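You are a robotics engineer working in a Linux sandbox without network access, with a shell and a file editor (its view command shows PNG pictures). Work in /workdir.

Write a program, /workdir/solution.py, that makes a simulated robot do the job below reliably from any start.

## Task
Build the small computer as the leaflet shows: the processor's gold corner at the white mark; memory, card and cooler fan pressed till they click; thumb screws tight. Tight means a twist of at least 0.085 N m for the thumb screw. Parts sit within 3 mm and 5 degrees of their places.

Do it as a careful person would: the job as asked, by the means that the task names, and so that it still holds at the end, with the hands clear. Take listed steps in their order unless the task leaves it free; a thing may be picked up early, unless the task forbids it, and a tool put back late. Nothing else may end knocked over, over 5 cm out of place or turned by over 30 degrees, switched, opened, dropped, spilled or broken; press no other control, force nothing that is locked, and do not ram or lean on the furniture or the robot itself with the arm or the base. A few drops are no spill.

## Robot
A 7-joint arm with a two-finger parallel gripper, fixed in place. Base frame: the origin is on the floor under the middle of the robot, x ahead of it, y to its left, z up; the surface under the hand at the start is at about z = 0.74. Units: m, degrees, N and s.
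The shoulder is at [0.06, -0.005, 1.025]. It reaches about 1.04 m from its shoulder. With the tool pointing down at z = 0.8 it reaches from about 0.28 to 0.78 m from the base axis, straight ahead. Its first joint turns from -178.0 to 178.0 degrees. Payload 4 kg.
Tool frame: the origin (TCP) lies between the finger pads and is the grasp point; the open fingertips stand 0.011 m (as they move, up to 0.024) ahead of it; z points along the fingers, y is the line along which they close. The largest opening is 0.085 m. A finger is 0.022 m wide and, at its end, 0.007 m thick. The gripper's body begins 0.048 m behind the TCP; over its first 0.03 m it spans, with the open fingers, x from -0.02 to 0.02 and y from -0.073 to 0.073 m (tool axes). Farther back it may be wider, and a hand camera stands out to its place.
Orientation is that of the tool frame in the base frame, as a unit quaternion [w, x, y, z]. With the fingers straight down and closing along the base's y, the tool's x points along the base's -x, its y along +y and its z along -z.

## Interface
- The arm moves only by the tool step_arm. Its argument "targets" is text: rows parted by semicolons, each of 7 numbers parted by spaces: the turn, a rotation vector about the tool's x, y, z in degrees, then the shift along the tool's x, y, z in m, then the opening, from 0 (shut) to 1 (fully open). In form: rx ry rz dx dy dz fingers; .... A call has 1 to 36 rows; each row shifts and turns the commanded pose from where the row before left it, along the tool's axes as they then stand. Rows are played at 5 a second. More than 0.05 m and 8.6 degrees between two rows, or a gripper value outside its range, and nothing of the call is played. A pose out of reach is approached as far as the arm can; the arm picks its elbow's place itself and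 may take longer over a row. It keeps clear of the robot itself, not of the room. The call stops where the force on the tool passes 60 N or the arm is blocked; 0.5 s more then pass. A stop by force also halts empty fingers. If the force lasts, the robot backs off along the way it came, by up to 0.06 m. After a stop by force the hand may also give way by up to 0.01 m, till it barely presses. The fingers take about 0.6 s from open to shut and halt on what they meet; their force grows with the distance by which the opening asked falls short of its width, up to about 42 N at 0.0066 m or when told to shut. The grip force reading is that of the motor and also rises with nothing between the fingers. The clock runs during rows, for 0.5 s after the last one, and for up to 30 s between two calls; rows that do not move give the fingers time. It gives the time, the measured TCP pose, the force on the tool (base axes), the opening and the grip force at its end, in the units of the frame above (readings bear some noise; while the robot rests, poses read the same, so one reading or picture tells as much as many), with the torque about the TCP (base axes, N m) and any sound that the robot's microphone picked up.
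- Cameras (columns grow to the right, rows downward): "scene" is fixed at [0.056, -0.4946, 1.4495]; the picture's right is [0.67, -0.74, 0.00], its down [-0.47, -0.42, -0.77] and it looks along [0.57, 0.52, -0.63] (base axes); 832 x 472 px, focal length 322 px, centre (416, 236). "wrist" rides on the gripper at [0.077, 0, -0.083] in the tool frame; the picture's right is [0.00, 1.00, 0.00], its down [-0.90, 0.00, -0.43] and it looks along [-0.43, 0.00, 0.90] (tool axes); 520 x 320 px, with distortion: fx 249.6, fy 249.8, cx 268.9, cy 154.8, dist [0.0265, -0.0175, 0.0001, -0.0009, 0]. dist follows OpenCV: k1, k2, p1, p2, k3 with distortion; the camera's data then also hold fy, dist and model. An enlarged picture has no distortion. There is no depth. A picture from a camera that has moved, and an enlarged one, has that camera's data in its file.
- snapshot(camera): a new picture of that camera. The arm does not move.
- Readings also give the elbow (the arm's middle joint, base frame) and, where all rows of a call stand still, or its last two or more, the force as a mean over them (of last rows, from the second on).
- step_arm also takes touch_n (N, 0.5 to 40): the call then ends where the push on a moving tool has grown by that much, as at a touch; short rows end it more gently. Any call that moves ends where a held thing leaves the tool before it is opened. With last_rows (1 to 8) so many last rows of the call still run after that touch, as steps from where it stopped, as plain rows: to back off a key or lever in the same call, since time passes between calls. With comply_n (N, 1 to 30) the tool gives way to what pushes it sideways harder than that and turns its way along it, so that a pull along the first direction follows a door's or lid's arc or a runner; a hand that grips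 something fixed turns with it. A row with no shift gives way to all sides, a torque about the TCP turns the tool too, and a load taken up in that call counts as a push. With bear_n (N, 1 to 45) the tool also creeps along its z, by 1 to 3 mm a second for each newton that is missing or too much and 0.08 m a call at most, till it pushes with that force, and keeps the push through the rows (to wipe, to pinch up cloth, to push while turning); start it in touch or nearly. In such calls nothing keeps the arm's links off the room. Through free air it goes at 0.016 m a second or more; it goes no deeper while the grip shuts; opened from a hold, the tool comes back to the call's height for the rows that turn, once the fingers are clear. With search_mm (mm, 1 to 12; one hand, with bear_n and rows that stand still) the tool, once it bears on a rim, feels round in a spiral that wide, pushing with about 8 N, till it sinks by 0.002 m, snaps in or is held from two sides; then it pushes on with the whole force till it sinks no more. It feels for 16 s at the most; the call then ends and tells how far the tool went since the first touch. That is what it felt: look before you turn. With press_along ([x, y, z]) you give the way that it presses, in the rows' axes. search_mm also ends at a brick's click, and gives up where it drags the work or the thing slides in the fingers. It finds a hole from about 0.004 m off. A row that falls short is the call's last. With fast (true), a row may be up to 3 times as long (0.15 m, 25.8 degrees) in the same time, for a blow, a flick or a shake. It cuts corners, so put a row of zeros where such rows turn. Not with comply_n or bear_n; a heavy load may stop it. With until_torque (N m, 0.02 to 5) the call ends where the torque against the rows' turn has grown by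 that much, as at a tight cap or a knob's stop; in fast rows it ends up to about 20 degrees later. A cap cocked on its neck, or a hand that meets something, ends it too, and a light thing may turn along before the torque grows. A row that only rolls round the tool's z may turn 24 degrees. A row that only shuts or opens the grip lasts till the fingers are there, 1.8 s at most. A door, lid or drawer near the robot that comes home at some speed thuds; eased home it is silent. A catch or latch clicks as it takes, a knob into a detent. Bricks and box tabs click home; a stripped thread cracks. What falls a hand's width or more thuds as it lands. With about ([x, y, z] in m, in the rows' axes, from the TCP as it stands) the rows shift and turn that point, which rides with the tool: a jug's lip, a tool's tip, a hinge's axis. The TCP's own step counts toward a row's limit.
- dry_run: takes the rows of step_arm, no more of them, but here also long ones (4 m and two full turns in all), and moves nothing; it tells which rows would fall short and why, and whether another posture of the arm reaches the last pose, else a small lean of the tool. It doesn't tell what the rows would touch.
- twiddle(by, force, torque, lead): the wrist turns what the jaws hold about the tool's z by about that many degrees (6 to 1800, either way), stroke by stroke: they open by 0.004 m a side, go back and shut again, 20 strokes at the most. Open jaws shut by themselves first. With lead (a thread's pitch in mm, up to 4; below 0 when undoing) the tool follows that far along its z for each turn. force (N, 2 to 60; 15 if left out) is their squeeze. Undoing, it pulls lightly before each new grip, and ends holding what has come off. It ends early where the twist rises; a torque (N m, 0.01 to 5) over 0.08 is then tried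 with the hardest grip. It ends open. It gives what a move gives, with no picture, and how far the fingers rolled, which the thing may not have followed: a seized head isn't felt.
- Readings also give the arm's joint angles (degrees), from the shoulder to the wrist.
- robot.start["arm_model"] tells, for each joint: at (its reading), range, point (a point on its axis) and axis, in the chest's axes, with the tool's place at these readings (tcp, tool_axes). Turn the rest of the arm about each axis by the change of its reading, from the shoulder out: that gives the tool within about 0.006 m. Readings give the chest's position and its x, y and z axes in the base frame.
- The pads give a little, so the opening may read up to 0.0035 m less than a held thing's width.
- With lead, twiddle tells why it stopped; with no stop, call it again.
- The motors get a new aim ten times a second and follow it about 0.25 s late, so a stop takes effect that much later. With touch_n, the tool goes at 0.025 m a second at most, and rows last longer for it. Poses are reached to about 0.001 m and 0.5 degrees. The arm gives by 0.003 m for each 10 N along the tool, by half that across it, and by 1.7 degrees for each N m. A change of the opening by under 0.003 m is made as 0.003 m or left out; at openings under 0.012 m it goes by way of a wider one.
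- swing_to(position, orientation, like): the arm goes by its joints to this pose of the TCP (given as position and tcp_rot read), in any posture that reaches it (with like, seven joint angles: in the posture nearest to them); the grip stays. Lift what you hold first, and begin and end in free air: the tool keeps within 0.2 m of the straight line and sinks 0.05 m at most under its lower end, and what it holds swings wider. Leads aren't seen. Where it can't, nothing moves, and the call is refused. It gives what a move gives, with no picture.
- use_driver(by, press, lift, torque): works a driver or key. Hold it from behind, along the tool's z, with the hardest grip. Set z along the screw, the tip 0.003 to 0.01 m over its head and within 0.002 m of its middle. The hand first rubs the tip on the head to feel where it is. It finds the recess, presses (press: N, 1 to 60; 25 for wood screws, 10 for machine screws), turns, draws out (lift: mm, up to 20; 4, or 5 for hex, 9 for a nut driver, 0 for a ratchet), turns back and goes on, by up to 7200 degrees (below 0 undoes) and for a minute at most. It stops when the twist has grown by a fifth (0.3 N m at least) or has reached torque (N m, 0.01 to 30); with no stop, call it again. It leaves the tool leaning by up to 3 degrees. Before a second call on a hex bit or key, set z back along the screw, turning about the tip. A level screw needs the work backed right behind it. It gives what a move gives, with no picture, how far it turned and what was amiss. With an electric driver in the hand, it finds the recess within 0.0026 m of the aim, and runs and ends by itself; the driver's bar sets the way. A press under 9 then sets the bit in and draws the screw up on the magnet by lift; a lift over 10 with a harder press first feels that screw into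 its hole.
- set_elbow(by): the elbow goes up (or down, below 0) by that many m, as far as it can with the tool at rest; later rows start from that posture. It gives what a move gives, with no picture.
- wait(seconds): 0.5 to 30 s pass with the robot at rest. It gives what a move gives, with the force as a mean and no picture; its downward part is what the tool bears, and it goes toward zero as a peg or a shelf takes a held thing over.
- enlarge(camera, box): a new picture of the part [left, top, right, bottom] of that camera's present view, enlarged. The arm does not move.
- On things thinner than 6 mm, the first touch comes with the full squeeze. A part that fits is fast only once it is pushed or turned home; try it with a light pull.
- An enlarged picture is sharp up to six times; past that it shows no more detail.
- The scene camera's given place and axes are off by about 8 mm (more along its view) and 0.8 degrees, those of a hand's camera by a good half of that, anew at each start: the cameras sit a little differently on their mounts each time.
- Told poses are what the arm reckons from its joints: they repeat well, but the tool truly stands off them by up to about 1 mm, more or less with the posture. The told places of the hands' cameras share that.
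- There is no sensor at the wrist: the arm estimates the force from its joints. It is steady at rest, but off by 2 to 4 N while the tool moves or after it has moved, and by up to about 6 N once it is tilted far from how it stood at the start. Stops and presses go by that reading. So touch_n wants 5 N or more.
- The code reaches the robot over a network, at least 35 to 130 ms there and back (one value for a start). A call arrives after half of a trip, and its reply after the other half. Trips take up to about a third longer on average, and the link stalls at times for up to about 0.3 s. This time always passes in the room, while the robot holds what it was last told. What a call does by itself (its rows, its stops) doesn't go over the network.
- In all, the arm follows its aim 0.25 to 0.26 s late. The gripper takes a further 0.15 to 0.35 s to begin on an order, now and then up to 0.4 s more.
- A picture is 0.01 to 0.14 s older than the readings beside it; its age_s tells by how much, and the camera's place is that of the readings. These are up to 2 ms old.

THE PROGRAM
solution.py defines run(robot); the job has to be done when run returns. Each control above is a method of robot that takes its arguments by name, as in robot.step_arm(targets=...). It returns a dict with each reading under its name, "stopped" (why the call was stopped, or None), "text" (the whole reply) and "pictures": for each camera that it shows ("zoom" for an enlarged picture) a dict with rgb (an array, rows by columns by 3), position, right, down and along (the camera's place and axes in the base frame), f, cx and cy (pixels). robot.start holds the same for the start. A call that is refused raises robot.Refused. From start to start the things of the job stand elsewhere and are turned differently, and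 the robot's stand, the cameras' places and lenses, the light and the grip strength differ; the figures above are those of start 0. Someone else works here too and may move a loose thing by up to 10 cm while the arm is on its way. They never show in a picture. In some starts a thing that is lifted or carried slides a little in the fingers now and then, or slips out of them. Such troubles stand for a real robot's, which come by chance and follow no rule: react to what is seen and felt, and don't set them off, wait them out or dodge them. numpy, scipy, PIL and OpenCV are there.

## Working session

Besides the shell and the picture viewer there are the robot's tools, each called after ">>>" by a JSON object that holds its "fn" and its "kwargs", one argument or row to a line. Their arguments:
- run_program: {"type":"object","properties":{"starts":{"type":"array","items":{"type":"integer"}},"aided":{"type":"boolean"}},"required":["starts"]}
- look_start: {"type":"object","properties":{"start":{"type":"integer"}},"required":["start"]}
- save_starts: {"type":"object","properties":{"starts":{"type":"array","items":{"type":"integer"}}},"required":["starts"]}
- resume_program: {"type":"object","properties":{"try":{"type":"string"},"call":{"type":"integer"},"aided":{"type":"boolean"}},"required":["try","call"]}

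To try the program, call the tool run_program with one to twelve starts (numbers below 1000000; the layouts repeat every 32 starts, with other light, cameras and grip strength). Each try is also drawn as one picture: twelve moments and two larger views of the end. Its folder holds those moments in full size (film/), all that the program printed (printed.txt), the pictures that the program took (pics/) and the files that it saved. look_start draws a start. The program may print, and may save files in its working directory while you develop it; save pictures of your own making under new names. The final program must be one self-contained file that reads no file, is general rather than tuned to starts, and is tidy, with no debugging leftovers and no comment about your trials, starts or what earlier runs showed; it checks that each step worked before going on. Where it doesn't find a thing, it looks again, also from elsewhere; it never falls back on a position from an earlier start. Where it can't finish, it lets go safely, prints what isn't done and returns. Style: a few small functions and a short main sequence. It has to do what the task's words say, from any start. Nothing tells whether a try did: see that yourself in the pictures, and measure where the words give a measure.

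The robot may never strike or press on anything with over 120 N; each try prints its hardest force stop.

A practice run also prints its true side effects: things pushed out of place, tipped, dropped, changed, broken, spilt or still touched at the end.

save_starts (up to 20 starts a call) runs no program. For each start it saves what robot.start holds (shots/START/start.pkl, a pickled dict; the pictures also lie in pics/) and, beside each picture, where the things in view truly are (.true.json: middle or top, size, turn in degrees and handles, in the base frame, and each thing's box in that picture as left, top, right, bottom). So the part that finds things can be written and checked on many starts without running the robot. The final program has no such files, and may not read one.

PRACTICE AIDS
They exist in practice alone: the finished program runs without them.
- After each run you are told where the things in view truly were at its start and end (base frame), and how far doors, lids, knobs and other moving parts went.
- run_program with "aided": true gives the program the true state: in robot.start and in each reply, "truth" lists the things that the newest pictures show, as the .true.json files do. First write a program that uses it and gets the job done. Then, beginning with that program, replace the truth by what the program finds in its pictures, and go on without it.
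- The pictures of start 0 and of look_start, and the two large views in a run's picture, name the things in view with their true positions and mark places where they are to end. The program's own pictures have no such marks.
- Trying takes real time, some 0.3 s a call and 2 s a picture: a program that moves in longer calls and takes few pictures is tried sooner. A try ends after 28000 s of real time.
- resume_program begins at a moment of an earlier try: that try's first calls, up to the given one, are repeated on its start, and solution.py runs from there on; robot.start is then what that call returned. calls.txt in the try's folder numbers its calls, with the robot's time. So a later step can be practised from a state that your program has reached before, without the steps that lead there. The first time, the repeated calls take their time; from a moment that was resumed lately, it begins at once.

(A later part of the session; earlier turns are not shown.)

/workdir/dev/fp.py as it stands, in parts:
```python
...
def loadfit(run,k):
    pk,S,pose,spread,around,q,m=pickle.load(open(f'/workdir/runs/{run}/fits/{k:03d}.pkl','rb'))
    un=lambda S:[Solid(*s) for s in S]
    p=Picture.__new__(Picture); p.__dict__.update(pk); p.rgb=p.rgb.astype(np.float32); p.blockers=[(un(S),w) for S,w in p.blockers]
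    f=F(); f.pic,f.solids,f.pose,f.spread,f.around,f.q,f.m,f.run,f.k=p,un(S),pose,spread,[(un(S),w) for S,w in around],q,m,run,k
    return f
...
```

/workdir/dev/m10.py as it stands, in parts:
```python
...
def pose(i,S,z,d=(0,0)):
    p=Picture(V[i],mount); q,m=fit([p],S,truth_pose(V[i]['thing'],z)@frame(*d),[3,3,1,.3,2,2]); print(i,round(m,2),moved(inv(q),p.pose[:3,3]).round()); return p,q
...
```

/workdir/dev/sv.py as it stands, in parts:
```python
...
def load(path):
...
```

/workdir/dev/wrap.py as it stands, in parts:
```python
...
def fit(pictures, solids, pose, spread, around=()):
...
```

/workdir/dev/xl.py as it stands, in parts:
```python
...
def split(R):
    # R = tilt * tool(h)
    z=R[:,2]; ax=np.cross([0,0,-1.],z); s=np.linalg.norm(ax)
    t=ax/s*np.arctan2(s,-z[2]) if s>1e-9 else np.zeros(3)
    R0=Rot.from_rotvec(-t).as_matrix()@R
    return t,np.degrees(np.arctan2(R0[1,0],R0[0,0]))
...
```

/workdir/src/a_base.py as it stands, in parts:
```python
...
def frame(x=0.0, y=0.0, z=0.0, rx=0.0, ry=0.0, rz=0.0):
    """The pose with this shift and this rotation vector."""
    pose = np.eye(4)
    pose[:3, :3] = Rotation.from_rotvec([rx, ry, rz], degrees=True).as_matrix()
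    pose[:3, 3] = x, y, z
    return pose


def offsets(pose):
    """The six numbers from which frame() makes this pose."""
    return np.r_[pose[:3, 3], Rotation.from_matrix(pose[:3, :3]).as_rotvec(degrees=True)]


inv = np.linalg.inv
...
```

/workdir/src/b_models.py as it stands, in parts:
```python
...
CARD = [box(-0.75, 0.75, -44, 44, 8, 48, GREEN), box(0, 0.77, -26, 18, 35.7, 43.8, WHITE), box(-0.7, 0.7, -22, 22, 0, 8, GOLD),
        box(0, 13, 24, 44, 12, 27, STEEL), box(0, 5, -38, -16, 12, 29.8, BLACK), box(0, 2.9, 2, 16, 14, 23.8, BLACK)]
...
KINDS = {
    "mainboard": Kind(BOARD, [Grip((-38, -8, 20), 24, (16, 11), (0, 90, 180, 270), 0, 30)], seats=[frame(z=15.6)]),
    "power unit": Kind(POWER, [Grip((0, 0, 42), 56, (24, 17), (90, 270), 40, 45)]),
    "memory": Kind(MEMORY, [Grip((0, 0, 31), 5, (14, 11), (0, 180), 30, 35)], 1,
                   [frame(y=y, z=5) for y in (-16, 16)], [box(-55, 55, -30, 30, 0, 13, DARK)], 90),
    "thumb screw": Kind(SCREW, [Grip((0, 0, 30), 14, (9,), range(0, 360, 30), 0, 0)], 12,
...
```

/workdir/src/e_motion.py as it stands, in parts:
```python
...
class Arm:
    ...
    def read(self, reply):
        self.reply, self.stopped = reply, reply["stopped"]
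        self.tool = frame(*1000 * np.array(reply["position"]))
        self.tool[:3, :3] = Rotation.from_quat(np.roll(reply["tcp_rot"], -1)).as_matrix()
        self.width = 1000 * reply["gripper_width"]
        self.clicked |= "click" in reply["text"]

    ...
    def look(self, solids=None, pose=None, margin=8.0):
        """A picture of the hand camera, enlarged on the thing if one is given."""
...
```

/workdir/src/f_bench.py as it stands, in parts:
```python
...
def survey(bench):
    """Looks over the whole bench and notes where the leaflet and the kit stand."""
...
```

View /workdir/tmp/m.png

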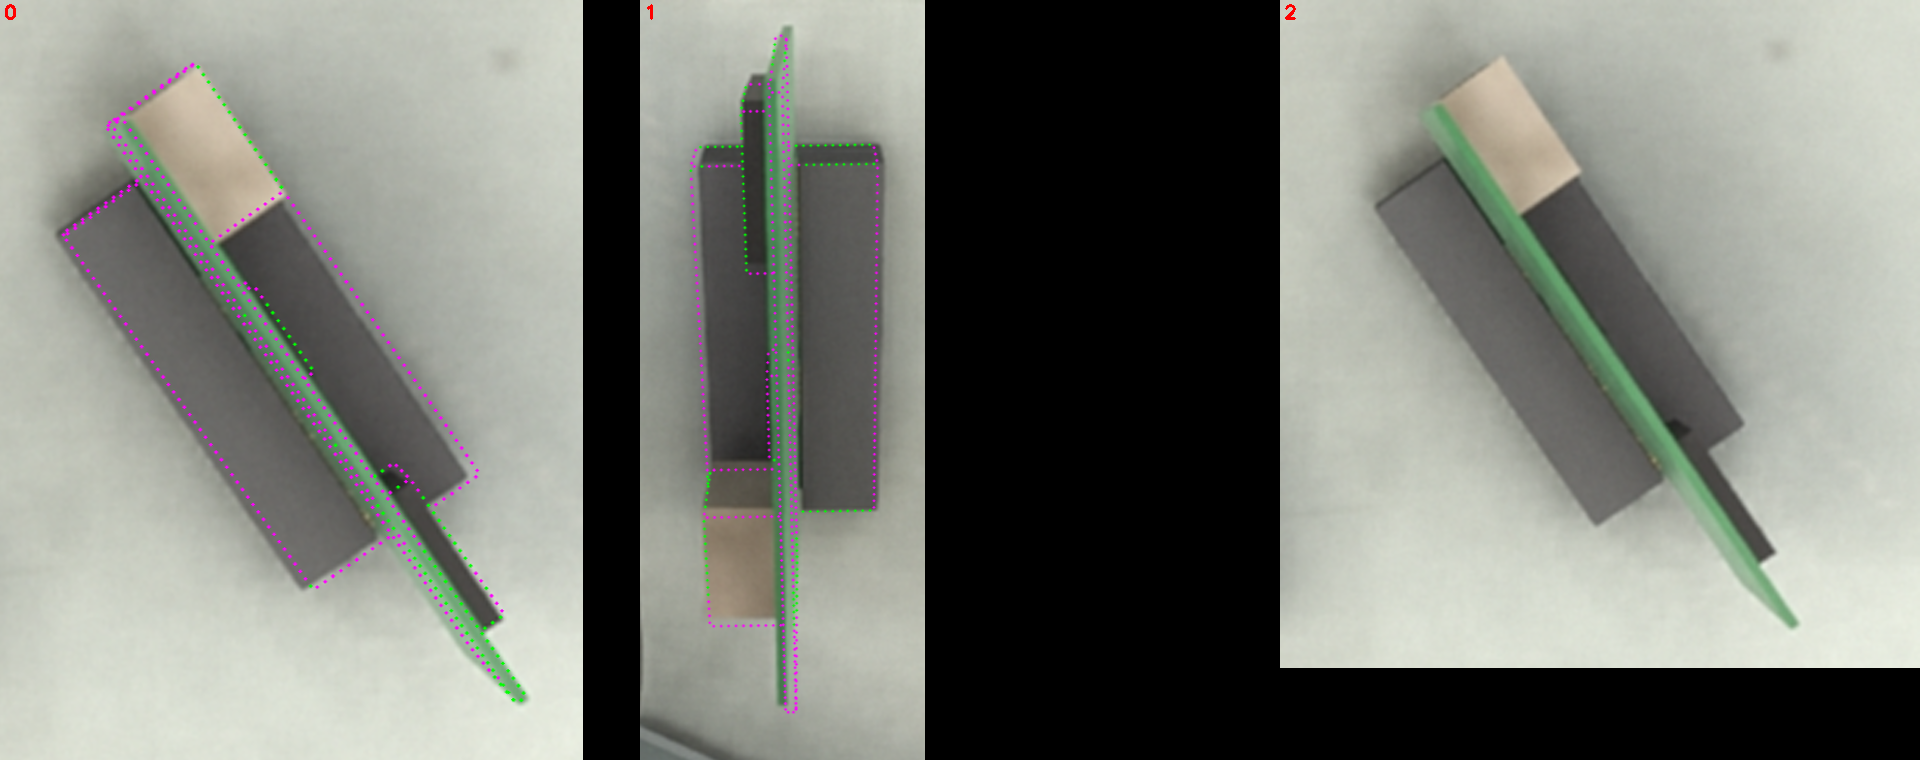

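```bash
cd /workdir && cat dev/sv.py; cat > tmp/s4.py <<'E'
import pickle
for s in range(10):
    d=pickle.load(open(f'/workdir/runs/010_start{s}/survey.pkl','rb'))
    T=d['truth'] if isinstance(d,dict) else d[1]
    T=T.values() if isinstance(T,dict) else T
    print(s,[(t['name'].split()[-1],t.get('tilt'),t['yaw']) for t in T if any(w in t['name'] for w in('card','memory','hard drive','drive stand'))])
E
python tmp/s4.py
```

```text
import pickle,sys,glob
for f in ('a_base','b_models','c_vision','e_motion','f_bench','g_steps'): exec(open(f'/workdir/src/{f}.py').read())
sys.path.insert(0,'/workdir/tmp'); from mm import M
np.set_printoptions(suppress=True,linewidth=200)
def load(path):
    out,truth=pickle.load(open(path,'rb'))
    for o in out:
        for p in o['pics']: p['rgb']=cv2.imdecode(p['rgb'],1)
    T={}
    for t in truth:
        L=T.setdefault(t['name'],[])
        if not any(norm(np.array(t['centre'])-u['centre'])<.005 for u in L): L.append(t)
    return out,T
exec(open('/workdir/src/d_detect.py').read())
NAMES={'mainboard':'small mainboard','power unit':'slim power unit','memory':'blue memory module','thumb screw':'thumb screw','cooler fan':'cooler fan','processor':'new processor','cage':'twin drive cage','drive':'small hard drive','card':'network card','heatsink':'small heatsink','case fan':'white case fan'}
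def lot_truth(T,n):
    L=T[NAMES[n]]; c=1000*np.mean([t['centre'] for t in L],0)
    return frame(c[0],c[1],740,rz=L[0]['yaw'])@frame(*{'cage':(0,16.5),'card':(-6.6,0)}.get(n,(0,0)))
def lot_solids(n): 
    l=LOTS[n]; return l.stand+[s for seat in l.seats for s in placed(l.solids,seat)]
import os
def mount_of(s,out,T,tag='010'):
    f=f'/workdir/tmp/mount{tag}_{s}.npy'
    if os.path.exists(f): return np.load(f)
    tr=lot_truth(T,'mainboard')@frame(z=15.6); S=[]
    for o in out:
        Q=[Picture(p,np.eye(4),[(hand(o['width']),o['tool'])]) for p in o['pics'][1:]]
        c=Picture(o['pics'][0],np.eye(4)); uv=c.pixels(moved(inv(c.pose),tr[:3,3]))
        if not c.inside(uv,40): continue
        q,m=fit(Q,BOARD,tr,[12,12,10,1,1,2]); print('board',round(m,2),offsets(inv(tr)@q).round(1))
        if m>.4: S+=[(max(Q,key=lambda p:len(outline(p,BOARD,q).points)),BOARD,q,None)]
    o=out[2]; Q=[Picture(p,np.eye(4)) for p in o['pics'][3:5]+o['pics'][1:3]]
    rest=[(hand(o['width'])[2:],o['tool'])]
    q,m=fit(Q,pads(o['width']),o['tool'],[8,8,8,.5,.5,1]); print('pads',round(m,2),offsets(inv(o['tool'])@q).round(1))
    S+=[(Picture(o['pics'][0],np.eye(4)),pads(o['width']),q,o['tool'])]
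    mount=calibrate(S,np.eye(4)); print('mount',offsets(mount).round(2)); np.save(f,mount); return mount
0 [('drive', 0, -111.0), ('drive', 0, -111.0), ('module', 0, -105.0), ('module', 0, -105.0), ('card', 2, -90.0), ('drive', 0, -111.0), ('drive', 0, -111.0), ('module', 0, -105.0), ('module', 0, -105.0), ('card', 2, -90.0), ('drive', 0, -111.0), ('drive', 0, -111.0), ('module', 0, -105.0), ('module', 0, -105.0), ('card', 2, -90.0), ('drive', 0, -111.0), ('drive', 0, -111.0), ('module', 0, -105.0), ('module', 0, -105.0), ('card', 2, -90.0), ('drive', 0, -111.0), ('drive', 0, -111.0), ('module', 0, -105.0), ('module', 0, -105.0), ('card', 2, -90.0), ('drive', 0, -111.0), ('drive', 0, -111.0), ('module', 0, -105.0), ('module', 0, -105.0), ('card', 2, -90.0), ('drive', 0, -111.0), ('drive', 0, -111.0), ('module', 0, -105.0), ('module', 0, -105.0), ('card', 2, -90.0), ('drive', 0, -111.0), ('drive', 0, -111.0), ('module', 0, -105.0), ('module', 0, -105.0), ('card', 2, -90.0), ('drive', 0, -111.0), ('drive', 0, -111.0), ('module', 0, -105.0), ('module', 0, -105.0), ('card', 2, -90.0), ('drive', 0, -111.0), ('drive', 0, -111.0), ('module', 0, -105.0), ('module', 0, -105.0), ('card', 2, -90.0), ('drive', 0, -111.0), ('drive', 0, -111.0), ('module', 0, -105.0), ('module', 0, -105.0), ('card', 2, -90.0), ('drive', 0, -111.0), ('drive', 0, -111.0), ('module', 0, -105.0), ('module', 0, -105.0), ('card', 2, -90.0), ('drive', 0, -111.0), ('drive', 0, -111.0), ('module', 0, -105.0), ('module', 0, -105.0), ('card', 2, -90.0), ('drive', 0, -111.0), ('drive', 0, -111.0), ('module', 0, -105.0), ('module', 0, -105.0), ('card', 2, -90.0), ('drive', 0, -111.0), ('drive', 0, -111.0), ('module', 0, -105.0), ('module', 0, -105.0), ('card', 2, -90.0), ('drive', 0, -111.0), ('drive', 0, -111.0),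 ('module', 0, -105.0), ('module', 0, -105.0), ('card', 2, -90.0), ('stand', 0, -105.0), ('drive', 0, -111.0), ('drive', 0, -111.0), ('module', 0, -105.0), ('module', 0, -105.0), ('card', 2, -90.0), ('stand', 0, -105.0), ('drive', 0, -111.0), ('drive', 0, -111.0), ('module', 0, -105.0), ('module', 0, -105.0), ('card', 2, -90.0), ('stand', 0, -105.0), ('drive', 0, -111.0), ('drive', 0, -111.0), ('module', 0, -105.0), ('module', 0, -105.0), ('card', 2, -90.0), ('stand', 0, -105.0), ('drive', 0, -111.0), ('drive', 0, -111.0), ('module', 0, -105.0), ('module', 0, -105.0), ('card', 2, -90.0), ('stand', 0, -105.0), ('drive', 0, -111.0), ('drive', 0, -111.0), ('module', 0, -105.0), ('module', 0, -105.0), ('card', 2, -90.0), ('stand', 0, -21.0), ('drive', 0, -111.0), ('drive', 0, -111.0), ('module', 0, -105.0), ('module', 0, -105.0), ('card', 2, -90.0), ('stand', 0, -21.0), ('drive', 0, -111.0), ('drive', 0, -111.0), ('module', 0, -105.0), ('module', 0, -105.0), ('card', 2, -90.0), ('stand', 0, -21.0), ('drive', 0, -111.0), ('drive', 0, -111.0), ('module', 0, -105.0), ('module', 0, -105.0), ('card', 2, -90.0), ('stand', 0, -21.0), ('drive', 0, -111.0), ('drive', 0, -111.0), ('module', 0, -105.0), ('module', 0, -105.0), ('card', 2, -90.0), ('stand', 0, -21.0), ('drive', 0, -111.0), ('drive', 0, -111.0), ('module', 0, -105.0), ('module', 0, -105.0), ('card', 2, -90.0), ('stand', 0, -21.0), ('drive', 0, -111.0), ('drive', 0, -111.0), ('module', 0, -105.0), ('module', 0, -105.0), ('card', 2, -90.0), ('stand', 0, -21.0), ('drive', 0, -111.0), ('drive', 0, -111.0), ('module', 0, -105.0), ('module', 0, -105.0), ('card', 2, -90.0), ('stand', 0, -21.0), ('drive', 0, -111.0), ('drive', 0, -111.0), ('module', 0, -105.0), ('module', 0, -105.0), ('card', 2, -90.0), ('stand', 0, -21.0), ('drive',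 0, -111.0), ('drive', 0, -111.0), ('module', 0, -105.0), ('module', 0, -105.0), ('card', 2, -90.0), ('stand', 0, -21.0), ('drive', 0, -111.0), ('drive', 0, -111.0), ('module', 0, -105.0), ('module', 0, -105.0), ('card', 2, -90.0), ('drive', 0, -111.0), ('drive', 0, -111.0), ('module', 0, -105.0), ('module', 0, -105.0), ('card', 2, -90.0), ('drive', 0, -111.0), ('drive', 0, -111.0), ('module', 0, -105.0), ('module', 0, -105.0), ('card', 2, -90.0), ('drive', 0, -111.0), ('drive', 0, -111.0), ('module', 0, -105.0), ('module', 0, -105.0), ('card', 2, -90.0), ('drive', 0, -111.0), ('drive', 0, -111.0), ('module', 0, -105.0), ('module', 0, -105.0), ('card', 2, -90.0), ('drive', 0, -111.0), ('drive', 0, -111.0), ('module', 0, -105.0), ('module', 0, -105.0), ('card', 2, -90.0), ('drive', 0, -111.0), ('drive', 0, -111.0), ('module', 0, -105.0), ('module', 0, -105.0), ('card', 2, -90.0), ('drive', 0, -111.0), ('drive', 0, -111.0), ('module', 0, -105.0), ('module', 0, -105.0), ('card', 2, -90.0), ('drive', 0, -111.0), ('drive', 0, -111.0), ('module', 0, -105.0), ('module', 0, -105.0), ('card', 2, -90.0), ('drive', 0, -111.0), ('drive', 0, -111.0), ('module', 0, -105.0), ('module', 0, -105.0), ('card', 2, -90.0), ('drive', 0, -111.0), ('drive', 0, -111.0), ('module', 0, -105.0), ('module', 0, -105.0), ('card', 2, -90.0), ('drive', 0, -111.0), ('drive', 0, -111.0), ('module', 0, -105.0), ('module', 0, -105.0), ('card', 2, -90.0), ('drive', 0, -111.0), ('drive', 0, -111.0), ('module', 0, -105.0), ('module', 0, -105.0), ('card', 2, -90.0), ('drive', 0, -111.0), ('drive', 0, -111.0), ('module', 0, -105.0), ('module', 0, -105.0), ('card', 2, -90.0), ('drive', 0, -111.0), ('drive', 0, -111.0), ('module', 0, -105.0), ('module', 0, -105.0), ('card', 2, -90.0), ('drive', 0, -111.0), ('drive',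 0, -111.0), ('module', 0, -105.0), ('module', 0, -105.0), ('card', 2, -90.0), ('drive', 0, -111.0), ('drive', 0, -111.0), ('module', 0, -105.0), ('module', 0, -105.0), ('card', 2, -90.0), ('drive', 0, -111.0), ('drive', 0, -111.0), ('module', 0, -105.0), ('module', 0, -105.0), ('card', 2, -90.0), ('drive', 0, -111.0), ('drive', 0, -111.0), ('module', 0, -105.0), ('module', 0, -105.0), ('card', 2, -90.0), ('drive', 0, -111.0), ('drive', 0, -111.0), ('module', 0, -105.0), ('module', 0, -105.0), ('card', 2, -90.0)]
1 [('drive', 0, -52.0), ('drive', 0, -52.0), ('module', 0, -61.0), ('module', 0, -61.0), ('card', 2, -40.0), ('drive', 0, -52.0), ('drive', 0, -52.0), ('module', 0, -61.0), ('module', 0, -61.0), ('card', 2, -40.0), ('drive', 0, -52.0), ('drive', 0, -52.0), ('module', 0, -61.0), ('module', 0, -61.0), ('card', 2, -40.0), ('drive', 0, -52.0), ('drive', 0, -52.0), ('module', 0, -61.0), ('module', 0, -61.0), ('card', 2, -40.0), ('drive', 0, -52.0), ('drive', 0, -52.0), ('module', 0, -61.0), ('module', 0, -61.0), ('card', 2, -40.0), ('drive', 0, -52.0), ('drive', 0, -52.0), ('module', 0, -61.0), ('module', 0, -61.0), ('card', 2, -40.0), ('drive', 0, -52.0), ('drive', 0, -52.0), ('module', 0, -61.0), ('module', 0, -61.0), ('card', 2, -40.0), ('drive', 0, -52.0), ('drive', 0, -52.0), ('module', 0, -61.0), ('module', 0, -61.0), ('card', 2, -40.0), ('drive', 0, -52.0), ('drive', 0, -52.0), ('module', 0, -61.0), ('module', 0, -61.0), ('card', 2, -40.0), ('drive', 0, -52.0), ('drive', 0, -52.0), ('module', 0, -61.0), ('module', 0, -61.0), ('card', 2, -40.0), ('drive', 0, -52.0), ('drive', 0, -52.0), ('module', 0, -61.0), ('module', 0, -61.0), ('card', 2, -40.0), ('stand', 0, -61.0), ('drive', 0, -52.0), ('drive', 0, -52.0), ('module', 0, -61.0), ('module', 0, -61.0), ('card',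 2, -40.0), ('stand', 0, -61.0), ('drive', 0, -52.0), ('drive', 0, -52.0), ('module', 0, -61.0), ('module', 0, -61.0), ('card', 2, -40.0), ('stand', 0, -61.0), ('drive', 0, -52.0), ('drive', 0, -52.0), ('module', 0, -61.0), ('module', 0, -61.0), ('card', 2, -40.0), ('stand', 0, -61.0), ('drive', 0, -52.0), ('drive', 0, -52.0), ('module', 0, -61.0), ('module', 0, -61.0), ('card', 2, -40.0), ('stand', 0, -61.0), ('drive', 0, -52.0), ('drive', 0, -52.0), ('module', 0, -61.0), ('module', 0, -61.0), ('card', 2, -40.0), ('drive', 0, -52.0), ('drive', 0, -52.0), ('module', 0, -61.0), ('module', 0, -61.0), ('card', 2, -40.0), ('drive', 0, -52.0), ('drive', 0, -52.0), ('module', 0, -61.0), ('module', 0, -61.0), ('card', 2, -40.0), ('drive', 0, -52.0), ('drive', 0, -52.0), ('module', 0, -61.0), ('module', 0, -61.0), ('card', 2, -40.0), ('drive', 0, -52.0), ('drive', 0, -52.0), ('module', 0, -61.0), ('module', 0, -61.0), ('card', 2, -40.0), ('drive', 0, -52.0), ('drive', 0, -52.0), ('module', 0, -61.0), ('module', 0, -61.0), ('card', 2, -40.0), ('drive', 0, -52.0), ('drive', 0, -52.0), ('module', 0, -61.0), ('module', 0, -61.0), ('card', 2, -40.0), ('drive', 0, -52.0), ('drive', 0, -52.0), ('module', 0, -61.0), ('module', 0, -61.0), ('card', 2, -40.0), ('drive', 0, -52.0), ('drive', 0, -52.0), ('module', 0, -61.0), ('module', 0, -61.0), ('card', 2, -40.0), ('drive', 0, -52.0), ('drive', 0, -52.0), ('module', 0, -61.0), ('module', 0, -61.0), ('card', 2, -40.0), ('drive', 0, -52.0), ('drive', 0, -52.0), ('module', 0, -61.0), ('module', 0, -61.0), ('card', 2, -40.0), ('drive', 0, -52.0), ('drive', 0, -52.0), ('module', 0, -61.0), ('module', 0, -61.0), ('card', 2, -40.0), ('drive', 0, -52.0), ('drive', 0, -52.0), ('module', 0, -61.0), ('module', 0, -61.0), ('card', 2, -40.0), ('drive',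 0, -52.0), ('drive', 0, -52.0), ('module', 0, -61.0), ('module', 0, -61.0), ('card', 2, -40.0), ('drive', 0, -52.0), ('drive', 0, -52.0), ('module', 0, -61.0), ('module', 0, -61.0), ('card', 2, -40.0), ('drive', 0, -52.0), ('drive', 0, -52.0), ('module', 0, -61.0), ('module', 0, -61.0), ('card', 2, -40.0), ('stand', 0, 38.0), ('drive', 0, -52.0), ('drive', 0, -52.0), ('module', 0, -61.0), ('module', 0, -61.0), ('card', 2, -40.0), ('stand', 0, 38.0), ('drive', 0, -52.0), ('drive', 0, -52.0), ('module', 0, -61.0), ('module', 0, -61.0), ('card', 2, -40.0), ('stand', 0, 38.0), ('drive', 0, -52.0), ('drive', 0, -52.0), ('module', 0, -61.0), ('module', 0, -61.0), ('card', 2, -40.0), ('stand', 0, 38.0), ('drive', 0, -52.0), ('drive', 0, -52.0), ('module', 0, -61.0), ('module', 0, -61.0), ('card', 2, -40.0), ('stand', 0, 38.0), ('drive', 0, -52.0), ('drive', 0, -52.0), ('module', 0, -61.0), ('module', 0, -61.0), ('card', 2, -40.0), ('drive', 0, -52.0), ('drive', 0, -52.0), ('module', 0, -61.0), ('module', 0, -61.0), ('card', 2, -40.0), ('drive', 0, -52.0), ('drive', 0, -52.0), ('module', 0, -61.0), ('module', 0, -61.0), ('card', 2, -40.0), ('drive', 0, -52.0), ('drive', 0, -52.0), ('module', 0, -61.0), ('module', 0, -61.0), ('card', 2, -40.0), ('drive', 0, -52.0), ('drive', 0, -52.0), ('module', 0, -61.0), ('module', 0, -61.0), ('card', 2, -40.0), ('drive', 0, -52.0), ('drive', 0, -52.0), ('module', 0, -61.0), ('module', 0, -61.0), ('card', 2, -40.0), ('drive', 0, -52.0), ('drive', 0, -52.0), ('module', 0, -61.0), ('module', 0, -61.0), ('card', 2, -40.0), ('drive', 0, -52.0), ('drive', 0, -52.0), ('module', 0, -61.0), ('module', 0, -61.0), ('card', 2, -40.0), ('drive', 0, -52.0), ('drive', 0, -52.0), ('module', 0, -61.0), ('module', 0, -61.0), ('card', 2, -40.0), ('drive', 0, -52.0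), ('drive', 0, -52.0), ('module', 0, -61.0), ('module', 0, -61.0), ('card', 2, -40.0), ('drive', 0, -52.0), ('drive', 0, -52.0), ('module', 0, -61.0), ('module', 0, -61.0), ('card', 2, -40.0), ('drive', 0, -52.0), ('drive', 0, -52.0), ('module', 0, -61.0), ('module', 0, -61.0), ('card', 2, -40.0), ('drive', 0, -52.0), ('drive', 0, -52.0), ('module', 0, -61.0), ('module', 0, -61.0), ('card', 2, -40.0), ('drive', 0, -52.0), ('drive', 0, -52.0), ('module', 0, -61.0), ('module', 0, -61.0), ('card', 2, -40.0), ('drive', 0, -52.0), ('drive', 0, -52.0), ('module', 0, -61.0), ('module', 0, -61.0), ('card', 2, -40.0)]
2 [('drive', 0, -76.0), ('drive', 0, -76.0), ('module', 0, -52.0), ('module', 0, -52.0), ('card', 2, -53.0), ('drive', 0, -76.0), ('drive', 0, -76.0), ('module', 0, -52.0), ('module', 0, -52.0), ('card', 2, -53.0), ('drive', 0, -76.0), ('drive', 0, -76.0), ('module', 0, -52.0), ('module', 0, -52.0), ('card', 2, -53.0), ('drive', 0, -76.0), ('drive', 0, -76.0), ('module', 0, -52.0), ('module', 0, -52.0), ('card', 2, -53.0), ('drive', 0, -76.0), ('drive', 0, -76.0), ('module', 0, -52.0), ('module', 0, -52.0), ('card', 2, -53.0), ('drive', 0, -76.0), ('drive', 0, -76.0), ('module', 0, -52.0), ('module', 0, -52.0), ('card', 2, -53.0), ('drive', 0, -76.0), ('drive', 0, -76.0), ('module', 0, -52.0), ('module', 0, -52.0), ('card', 2, -53.0), ('drive', 0, -76.0), ('drive', 0, -76.0), ('module', 0, -52.0), ('module', 0, -52.0), ('card', 2, -53.0), ('drive', 0, -76.0), ('drive', 0, -76.0), ('module', 0, -52.0), ('module', 0, -52.0), ('card', 2, -53.0), ('drive', 0, -76.0), ('drive', 0, -76.0), ('module', 0, -52.0), ('module', 0, -52.0), ('card', 2, -53.0), ('drive', 0, -76.0), ('drive', 0, -76.0), ('module', 0, -52.0), ('module', 0, -52.0), ('card', 2, -53.0), ('stand', 0, 37.0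), ('drive', 0, -76.0), ('drive', 0, -76.0), ('module', 0, -52.0), ('module', 0, -52.0), ('card', 2, -53.0), ('stand', 0, 37.0), ('drive', 0, -76.0), ('drive', 0, -76.0), ('module', 0, -52.0), ('module', 0, -52.0), ('card', 2, -53.0), ('stand', 0, 37.0), ('drive', 0, -76.0), ('drive', 0, -76.0), ('module', 0, -52.0), ('module', 0, -52.0), ('card', 2, -53.0), ('stand', 0, 37.0), ('drive', 0, -76.0), ('drive', 0, -76.0), ('module', 0, -52.0), ('module', 0, -52.0), ('card', 2, -53.0), ('stand', 0, 37.0), ('drive', 0, -76.0), ('drive', 0, -76.0), ('module', 0, -52.0), ('module', 0, -52.0), ('card', 2, -53.0), ('stand', 0, 37.0), ('drive', 0, -76.0), ('drive', 0, -76.0), ('module', 0, -52.0), ('module', 0, -52.0), ('card', 2, -53.0), ('stand', 0, 37.0), ('drive', 0, -76.0), ('drive', 0, -76.0), ('module', 0, -52.0), ('module', 0, -52.0), ('card', 2, -53.0), ('stand', 0, 37.0), ('drive', 0, -76.0), ('drive', 0, -76.0), ('module', 0, -52.0), ('module', 0, -52.0), ('card', 2, -53.0), ('stand', 0, 37.0), ('drive', 0, -76.0), ('drive', 0, -76.0), ('module', 0, -52.0), ('module', 0, -52.0), ('card', 2, -53.0), ('stand', 0, 37.0), ('drive', 0, -76.0), ('drive', 0, -76.0), ('module', 0, -52.0), ('module', 0, -52.0), ('card', 2, -53.0), ('drive', 0, -76.0), ('drive', 0, -76.0), ('module', 0, -52.0), ('module', 0, -52.0), ('card', 2, -53.0), ('drive', 0, -76.0), ('drive', 0, -76.0), ('module', 0, -52.0), ('module', 0, -52.0), ('card', 2, -53.0), ('drive', 0, -76.0), ('drive', 0, -76.0), ('module', 0, -52.0), ('module', 0, -52.0), ('card', 2, -53.0), ('drive', 0, -76.0), ('drive', 0, -76.0), ('module', 0, -52.0), ('module', 0, -52.0), ('card', 2, -53.0), ('drive', 0, -76.0), ('drive', 0, -76.0), ('module', 0, -52.0), ('module', 0, -52.0), ('card', 2, -53.0), ('stand', 0, -52.0), ('drive',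 0, -76.0), ('drive', 0, -76.0), ('module', 0, -52.0), ('module', 0, -52.0), ('card', 2, -53.0), ('stand', 0, -52.0), ('drive', 0, -76.0), ('drive', 0, -76.0), ('module', 0, -52.0), ('module', 0, -52.0), ('card', 2, -53.0), ('stand', 0, -52.0), ('drive', 0, -76.0), ('drive', 0, -76.0), ('module', 0, -52.0), ('module', 0, -52.0), ('card', 2, -53.0), ('stand', 0, -52.0), ('drive', 0, -76.0), ('drive', 0, -76.0), ('module', 0, -52.0), ('module', 0, -52.0), ('card', 2, -53.0), ('stand', 0, -52.0), ('drive', 0, -76.0), ('drive', 0, -76.0), ('module', 0, -52.0), ('module', 0, -52.0), ('card', 2, -53.0), ('stand', 0, 14.0), ('drive', 0, -76.0), ('drive', 0, -76.0), ('module', 0, -52.0), ('module', 0, -52.0), ('card', 2, -53.0), ('stand', 0, 14.0), ('drive', 0, -76.0), ('drive', 0, -76.0), ('module', 0, -52.0), ('module', 0, -52.0), ('card', 2, -53.0), ('stand', 0, 14.0), ('drive', 0, -76.0), ('drive', 0, -76.0), ('module', 0, -52.0), ('module', 0, -52.0), ('card', 2, -53.0), ('stand', 0, 14.0), ('drive', 0, -76.0), ('drive', 0, -76.0), ('module', 0, -52.0), ('module', 0, -52.0), ('card', 2, -53.0), ('stand', 0, 14.0), ('drive', 0, -76.0), ('drive', 0, -76.0), ('module', 0, -52.0), ('module', 0, -52.0), ('card', 2, -53.0), ('drive', 0, -76.0), ('drive', 0, -76.0), ('module', 0, -52.0), ('module', 0, -52.0), ('card', 2, -53.0), ('drive', 0, -76.0), ('drive', 0, -76.0), ('module', 0, -52.0), ('module', 0, -52.0), ('card', 2, -53.0), ('drive', 0, -76.0), ('drive', 0, -76.0), ('module', 0, -52.0), ('module', 0, -52.0), ('card', 2, -53.0), ('drive', 0, -76.0), ('drive', 0, -76.0), ('module', 0, -52.0), ('module', 0, -52.0), ('card', 2, -53.0), ('drive', 0, -76.0), ('drive', 0, -76.0), ('module', 0, -52.0), ('module', 0, -52.0), ('card', 2, -53.0), ('drive', 0, -76.0), ('drive', 0, -76.0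), ('module', 0, -52.0), ('module', 0, -52.0), ('card', 2, -53.0), ('drive', 0, -76.0), ('drive', 0, -76.0), ('module', 0, -52.0), ('module', 0, -52.0), ('card', 2, -53.0), ('drive', 0, -76.0), ('drive', 0, -76.0), ('module', 0, -52.0), ('module', 0, -52.0), ('card', 2, -53.0), ('drive', 0, -76.0), ('drive', 0, -76.0), ('module', 0, -52.0), ('module', 0, -52.0), ('card', 2, -53.0), ('drive', 0, -76.0), ('drive', 0, -76.0), ('module', 0, -52.0), ('module', 0, -52.0), ('card', 2, -53.0), ('drive', 0, -76.0), ('drive', 0, -76.0), ('module', 0, -52.0), ('module', 0, -52.0), ('card', 2, -53.0), ('drive', 0, -76.0), ('drive', 0, -76.0), ('module', 0, -52.0), ('module', 0, -52.0), ('card', 2, -53.0), ('drive', 0, -76.0), ('drive', 0, -76.0), ('module', 0, -52.0), ('module', 0, -52.0), ('card', 2, -53.0), ('drive', 0, -76.0), ('drive', 0, -76.0), ('module', 0, -52.0), ('module', 0, -52.0), ('card', 2, -53.0)]
< truncated lines 40-45 >
...le', 0, -41.0), ('module', 0, -41.0), ('card', 2, -49.0), ('drive', 0, -55.0), ('drive', 0, -55.0), ('module', 0, -41.0), ('module', 0, -41.0), ('card', 2, -49.0), ('drive', 0, -55.0), ('drive', 0, -55.0), ('module', 0, -41.0), ('module', 0, -41.0), ('card', 2, -49.0), ('drive', 0, -55.0), ('drive', 0, -55.0), ('module', 0, -41.0), ('module', 0, -41.0), ('card', 2, -49.0), ('drive', 0, -55.0), ('drive', 0, -55.0), ('module', 0, -41.0), ('module', 0, -41.0), ('card', 2, -49.0), ('drive', 0, -55.0), ('drive', 0, -55.0), ('module', 0, -41.0), ('module', 0, -41.0), ('card', 2, -49.0), ('drive', 0, -55.0), ('drive', 0, -55.0), ('module', 0, -41.0), ('module', 0, -41.0), ('card', 2, -49.0), ('drive', 0, -55.0), ('drive', 0, -55.0), ('module', 0, -41.0), ('module', 0, -41.0), ('card', 2, -49.0), ('drive', 0, -55.0), ('drive', 0, -55.0), ('module', 0, -41.0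), ('module', 0, -41.0), ('card', 2, -49.0), ('stand', 0, 41.0), ('drive', 0, -55.0), ('drive', 0, -55.0), ('module', 0, -41.0), ('module', 0, -41.0), ('card', 2, -49.0), ('stand', 0, 41.0), ('drive', 0, -55.0), ('drive', 0, -55.0), ('module', 0, -41.0), ('module', 0, -41.0), ('card', 2, -49.0), ('stand', 0, 41.0), ('drive', 0, -55.0), ('drive', 0, -55.0), ('module', 0, -41.0), ('module', 0, -41.0), ('card', 2, -49.0), ('stand', 0, 41.0), ('drive', 0, -55.0), ('drive', 0, -55.0), ('module', 0, -41.0), ('module', 0, -41.0), ('card', 2, -49.0), ('stand', 0, 41.0), ('drive', 0, -55.0), ('drive', 0, -55.0), ('module', 0, -41.0), ('module', 0, -41.0), ('card', 2, -49.0), ('drive', 0, -55.0), ('drive', 0, -55.0), ('module', 0, -41.0), ('module', 0, -41.0), ('card', 2, -49.0), ('drive', 0, -55.0), ('drive', 0, -55.0), ('module', 0, -41.0), ('module', 0, -41.0), ('card', 2, -49.0), ('drive', 0, -55.0), ('drive', 0, -55.0), ('module', 0, -41.0), ('module', 0, -41.0), ('card', 2, -49.0), ('drive', 0, -55.0), ('drive', 0, -55.0), ('module', 0, -41.0), ('module', 0, -41.0), ('card', 2, -49.0), ('drive', 0, -55.0), ('drive', 0, -55.0), ('module', 0, -41.0), ('module', 0, -41.0), ('card', 2, -49.0), ('drive', 0, -55.0), ('drive', 0, -55.0), ('module', 0, -41.0), ('module', 0, -41.0), ('card', 2, -49.0), ('drive', 0, -55.0), ('drive', 0, -55.0), ('module', 0, -41.0), ('module', 0, -41.0), ('card', 2, -49.0), ('drive', 0, -55.0), ('drive', 0, -55.0), ('module', 0, -41.0), ('module', 0, -41.0), ('card', 2, -49.0), ('drive', 0, -55.0), ('drive', 0, -55.0), ('module', 0, -41.0), ('module', 0, -41.0), ('card', 2, -49.0), ('drive', 0, -55.0), ('drive', 0, -55.0), ('module', 0, -41.0), ('module', 0, -41.0), ('card', 2, -49.0), ('stand', 0, -41.0), ('drive', 0, -55.0), ('drive', 0, -55.0), ('module',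 0, -41.0), ('module', 0, -41.0), ('card', 2, -49.0), ('stand', 0, -41.0), ('drive', 0, -55.0), ('drive', 0, -55.0), ('module', 0, -41.0), ('module', 0, -41.0), ('card', 2, -49.0), ('stand', 0, -41.0), ('drive', 0, -55.0), ('drive', 0, -55.0), ('module', 0, -41.0), ('module', 0, -41.0), ('card', 2, -49.0), ('stand', 0, -41.0), ('drive', 0, -55.0), ('drive', 0, -55.0), ('module', 0, -41.0), ('module', 0, -41.0), ('card', 2, -49.0), ('stand', 0, -41.0), ('drive', 0, -55.0), ('drive', 0, -55.0), ('module', 0, -41.0), ('module', 0, -41.0), ('card', 2, -49.0), ('stand', 0, 35.0), ('drive', 0, -55.0), ('drive', 0, -55.0), ('module', 0, -41.0), ('module', 0, -41.0), ('card', 2, -49.0), ('stand', 0, 35.0), ('drive', 0, -55.0), ('drive', 0, -55.0), ('module', 0, -41.0), ('module', 0, -41.0), ('card', 2, -49.0), ('stand', 0, 35.0), ('drive', 0, -55.0), ('drive', 0, -55.0), ('module', 0, -41.0), ('module', 0, -41.0), ('card', 2, -49.0), ('stand', 0, 35.0), ('drive', 0, -55.0), ('drive', 0, -55.0), ('module', 0, -41.0), ('module', 0, -41.0), ('card', 2, -49.0), ('stand', 0, 35.0), ('drive', 0, -55.0), ('drive', 0, -55.0), ('module', 0, -41.0), ('module', 0, -41.0), ('card', 2, -49.0), ('drive', 0, -55.0), ('drive', 0, -55.0), ('module', 0, -41.0), ('module', 0, -41.0), ('card', 2, -49.0), ('drive', 0, -55.0), ('drive', 0, -55.0), ('module', 0, -41.0), ('module', 0, -41.0), ('card', 2, -49.0), ('drive', 0, -55.0), ('drive', 0, -55.0), ('module', 0, -41.0), ('module', 0, -41.0), ('card', 2, -49.0), ('drive', 0, -55.0), ('drive', 0, -55.0), ('module', 0, -41.0), ('module', 0, -41.0), ('card', 2, -49.0), ('drive', 0, -55.0), ('drive', 0, -55.0), ('module', 0, -41.0), ('module', 0, -41.0), ('card', 2, -49.0), ('drive', 0, -55.0), ('drive', 0, -55.0), ('module', 0, -41.0), ('module', 0, -41.0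), ('card', 2, -49.0), ('drive', 0, -55.0), ('drive', 0, -55.0), ('module', 0, -41.0), ('module', 0, -41.0), ('card', 2, -49.0), ('drive', 0, -55.0), ('drive', 0, -55.0), ('module', 0, -41.0), ('module', 0, -41.0), ('card', 2, -49.0), ('drive', 0, -55.0), ('drive', 0, -55.0), ('module', 0, -41.0), ('module', 0, -41.0), ('card', 2, -49.0), ('drive', 0, -55.0), ('drive', 0, -55.0), ('module', 0, -41.0), ('module', 0, -41.0), ('card', 2, -49.0), ('drive', 0, -55.0), ('drive', 0, -55.0), ('module', 0, -41.0), ('module', 0, -41.0), ('card', 2, -49.0), ('drive', 0, -55.0), ('drive', 0, -55.0), ('module', 0, -41.0), ('module', 0, -41.0), ('card', 2, -49.0), ('drive', 0, -55.0), ('drive', 0, -55.0), ('module', 0, -41.0), ('module', 0, -41.0), ('card', 2, -49.0), ('drive', 0, -55.0), ('drive', 0, -55.0), ('module', 0, -41.0), ('module', 0, -41.0), ('card', 2, -49.0)]
9 [('drive', 0, -43.0), ('drive', 0, -43.0), ('module', 0, -8.0), ('module', 0, -8.0), ('card', 2, -32.0), ('drive', 0, -43.0), ('drive', 0, -43.0), ('module', 0, -8.0), ('module', 0, -8.0), ('card', 2, -32.0), ('drive', 0, -43.0), ('drive', 0, -43.0), ('module', 0, -8.0), ('module', 0, -8.0), ('card', 2, -32.0), ('drive', 0, -43.0), ('drive', 0, -43.0), ('module', 0, -8.0), ('module', 0, -8.0), ('card', 2, -32.0), ('drive', 0, -43.0), ('drive', 0, -43.0), ('module', 0, -8.0), ('module', 0, -8.0), ('card', 2, -32.0), ('drive', 0, -43.0), ('drive', 0, -43.0), ('module', 0, -8.0), ('module', 0, -8.0), ('card', 2, -32.0), ('drive', 0, -43.0), ('drive', 0, -43.0), ('module', 0, -8.0), ('module', 0, -8.0), ('card', 2, -32.0), ('drive', 0, -43.0), ('drive', 0, -43.0), ('module', 0, -8.0), ('module', 0, -8.0), ('card', 2, -32.0), ('drive', 0, -43.0), ('drive', 0, -43.0), ('module', 0, -8.0), ('module', 0, -8.0), ('card', 2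, -32.0), ('drive', 0, -43.0), ('drive', 0, -43.0), ('module', 0, -8.0), ('module', 0, -8.0), ('card', 2, -32.0), ('drive', 0, -43.0), ('drive', 0, -43.0), ('module', 0, -8.0), ('module', 0, -8.0), ('card', 2, -32.0), ('stand', 0, 58.0), ('drive', 0, -43.0), ('drive', 0, -43.0), ('module', 0, -8.0), ('module', 0, -8.0), ('card', 2, -32.0), ('stand', 0, 58.0), ('drive', 0, -43.0), ('drive', 0, -43.0), ('module', 0, -8.0), ('module', 0, -8.0), ('card', 2, -32.0), ('stand', 0, 58.0), ('drive', 0, -43.0), ('drive', 0, -43.0), ('module', 0, -8.0), ('module', 0, -8.0), ('card', 2, -32.0), ('stand', 0, 58.0), ('drive', 0, -43.0), ('drive', 0, -43.0), ('module', 0, -8.0), ('module', 0, -8.0), ('card', 2, -32.0), ('stand', 0, 58.0), ('drive', 0, -43.0), ('drive', 0, -43.0), ('module', 0, -8.0), ('module', 0, -8.0), ('card', 2, -32.0), ('drive', 0, -43.0), ('drive', 0, -43.0), ('module', 0, -8.0), ('module', 0, -8.0), ('card', 2, -32.0), ('drive', 0, -43.0), ('drive', 0, -43.0), ('module', 0, -8.0), ('module', 0, -8.0), ('card', 2, -32.0), ('drive', 0, -43.0), ('drive', 0, -43.0), ('module', 0, -8.0), ('module', 0, -8.0), ('card', 2, -32.0), ('drive', 0, -43.0), ('drive', 0, -43.0), ('module', 0, -8.0), ('module', 0, -8.0), ('card', 2, -32.0), ('drive', 0, -43.0), ('drive', 0, -43.0), ('module', 0, -8.0), ('module', 0, -8.0), ('card', 2, -32.0), ('drive', 0, -43.0), ('drive', 0, -43.0), ('module', 0, -8.0), ('module', 0, -8.0), ('card', 2, -32.0), ('drive', 0, -43.0), ('drive', 0, -43.0), ('module', 0, -8.0), ('module', 0, -8.0), ('card', 2, -32.0), ('drive', 0, -43.0), ('drive', 0, -43.0), ('module', 0, -8.0), ('module', 0, -8.0), ('card', 2, -32.0), ('drive', 0, -43.0), ('drive', 0, -43.0), ('module', 0, -8.0), ('module', 0, -8.0), ('card', 2, -32.0), ('drive', 0, -43.0), ('drive',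 0, -43.0), ('module', 0, -8.0), ('module', 0, -8.0), ('card', 2, -32.0), ('drive', 0, -43.0), ('drive', 0, -43.0), ('module', 0, -8.0), ('module', 0, -8.0), ('card', 2, -32.0), ('drive', 0, -43.0), ('drive', 0, -43.0), ('module', 0, -8.0), ('module', 0, -8.0), ('card', 2, -32.0), ('drive', 0, -43.0), ('drive', 0, -43.0), ('module', 0, -8.0), ('module', 0, -8.0), ('card', 2, -32.0), ('drive', 0, -43.0), ('drive', 0, -43.0), ('module', 0, -8.0), ('module', 0, -8.0), ('card', 2, -32.0), ('drive', 0, -43.0), ('drive', 0, -43.0), ('module', 0, -8.0), ('module', 0, -8.0), ('card', 2, -32.0), ('stand', 0, 47.0), ('drive', 0, -43.0), ('drive', 0, -43.0), ('module', 0, -8.0), ('module', 0, -8.0), ('card', 2, -32.0), ('stand', 0, 47.0), ('drive', 0, -43.0), ('drive', 0, -43.0), ('module', 0, -8.0), ('module', 0, -8.0), ('card', 2, -32.0), ('stand', 0, 47.0), ('drive', 0, -43.0), ('drive', 0, -43.0), ('module', 0, -8.0), ('module', 0, -8.0), ('card', 2, -32.0), ('stand', 0, 47.0), ('drive', 0, -43.0), ('drive', 0, -43.0), ('module', 0, -8.0), ('module', 0, -8.0), ('card', 2, -32.0), ('stand', 0, 47.0), ('drive', 0, -43.0), ('drive', 0, -43.0), ('module', 0, -8.0), ('module', 0, -8.0), ('card', 2, -32.0), ('drive', 0, -43.0), ('drive', 0, -43.0), ('module', 0, -8.0), ('module', 0, -8.0), ('card', 2, -32.0), ('drive', 0, -43.0), ('drive', 0, -43.0), ('module', 0, -8.0), ('module', 0, -8.0), ('card', 2, -32.0), ('drive', 0, -43.0), ('drive', 0, -43.0), ('module', 0, -8.0), ('module', 0, -8.0), ('card', 2, -32.0), ('drive', 0, -43.0), ('drive', 0, -43.0), ('module', 0, -8.0), ('module', 0, -8.0), ('card', 2, -32.0), ('drive', 0, -43.0), ('drive', 0, -43.0), ('module', 0, -8.0), ('module', 0, -8.0), ('card', 2, -32.0), ('drive', 0, -43.0), ('drive', 0, -43.0), ('module', 0, -8.0), ('module',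 0, -8.0), ('card', 2, -32.0), ('drive', 0, -43.0), ('drive', 0, -43.0), ('module', 0, -8.0), ('module', 0, -8.0), ('card', 2, -32.0), ('drive', 0, -43.0), ('drive', 0, -43.0), ('module', 0, -8.0), ('module', 0, -8.0), ('card', 2, -32.0), ('drive', 0, -43.0), ('drive', 0, -43.0), ('module', 0, -8.0), ('module', 0, -8.0), ('card', 2, -32.0), ('drive', 0, -43.0), ('drive', 0, -43.0), ('module', 0, -8.0), ('module', 0, -8.0), ('card', 2, -32.0), ('drive', 0, -43.0), ('drive', 0, -43.0), ('module', 0, -8.0), ('module', 0, -8.0), ('card', 2, -32.0), ('drive', 0, -43.0), ('drive', 0, -43.0), ('module', 0, -8.0), ('module', 0, -8.0), ('card', 2, -32.0), ('drive', 0, -43.0), ('drive', 0, -43.0), ('module', 0, -8.0), ('module', 0, -8.0), ('card', 2, -32.0), ('drive', 0, -43.0), ('drive', 0, -43.0), ('module', 0, -8.0), ('module', 0, -8.0), ('card', 2, -32.0)]
```

```bash
cd /workdir
cat > tmp/s5.py <<'E'
exec(open('/workdir/dev/fp.py').read())
f=loadfit('014_start15',85); g=loadfit('014_start15',87); P=[f.pic,g.pic]
st=KINDS['card'].stand
q,m=fit(P,st,f.pose,[2,3,0,0,0,1.5],[(CARD,f.pose@frame(z=5,ry=2))]); print(offsets(inv(f.pose)@q),m)
c,m=fit(P,CARD,f.pose@frame(z=5,ry=2),[2,3,0.5,0.5,1.5,1.5],[(st,q)]); print(offsets(inv(q)@c),m)
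T=pickle.load(open('/workdir/runs/014_start15/truth.pkl','rb')); seen=set()
for L in T.values():
    for t in L:
        if ('rest' in t['name'] or 'stand' in t['name'] or 'card' in t['name']) and t['name'] not in seen: seen.add(t['name']); print(t['name'],t['centre'],t['size'],t['yaw'])
E
python tmp/s5.py | cut -c1-200
```

```text
[-1.08 -0.12 -0.    0.   -0.   -0.38] 0.7519977041831962
[ 0.06 -0.75  4.3  -0.13  2.18 -0.02] 0.559682669138693
network card [0.344, 0.197, 0.769] [0.014, 0.088, 0.048] -14.0
memory stand [0.511, 0.114, 0.746] [0.11, 0.06, 0.013] -52.0
processor rest [0.177, 0.384, 0.747] [0.05, 0.05, 0.014] -19.0
card stand [0.339, 0.204, 0.746] [0.06, 0.028, 0.012] 76.0
drive stand [0.7, 0.149, 0.751] [0.08, 0.062, 0.023] 65.0
board rest [0.177, 0.602, 0.747] [0.124, 0.124, 0.014] -33.0
```

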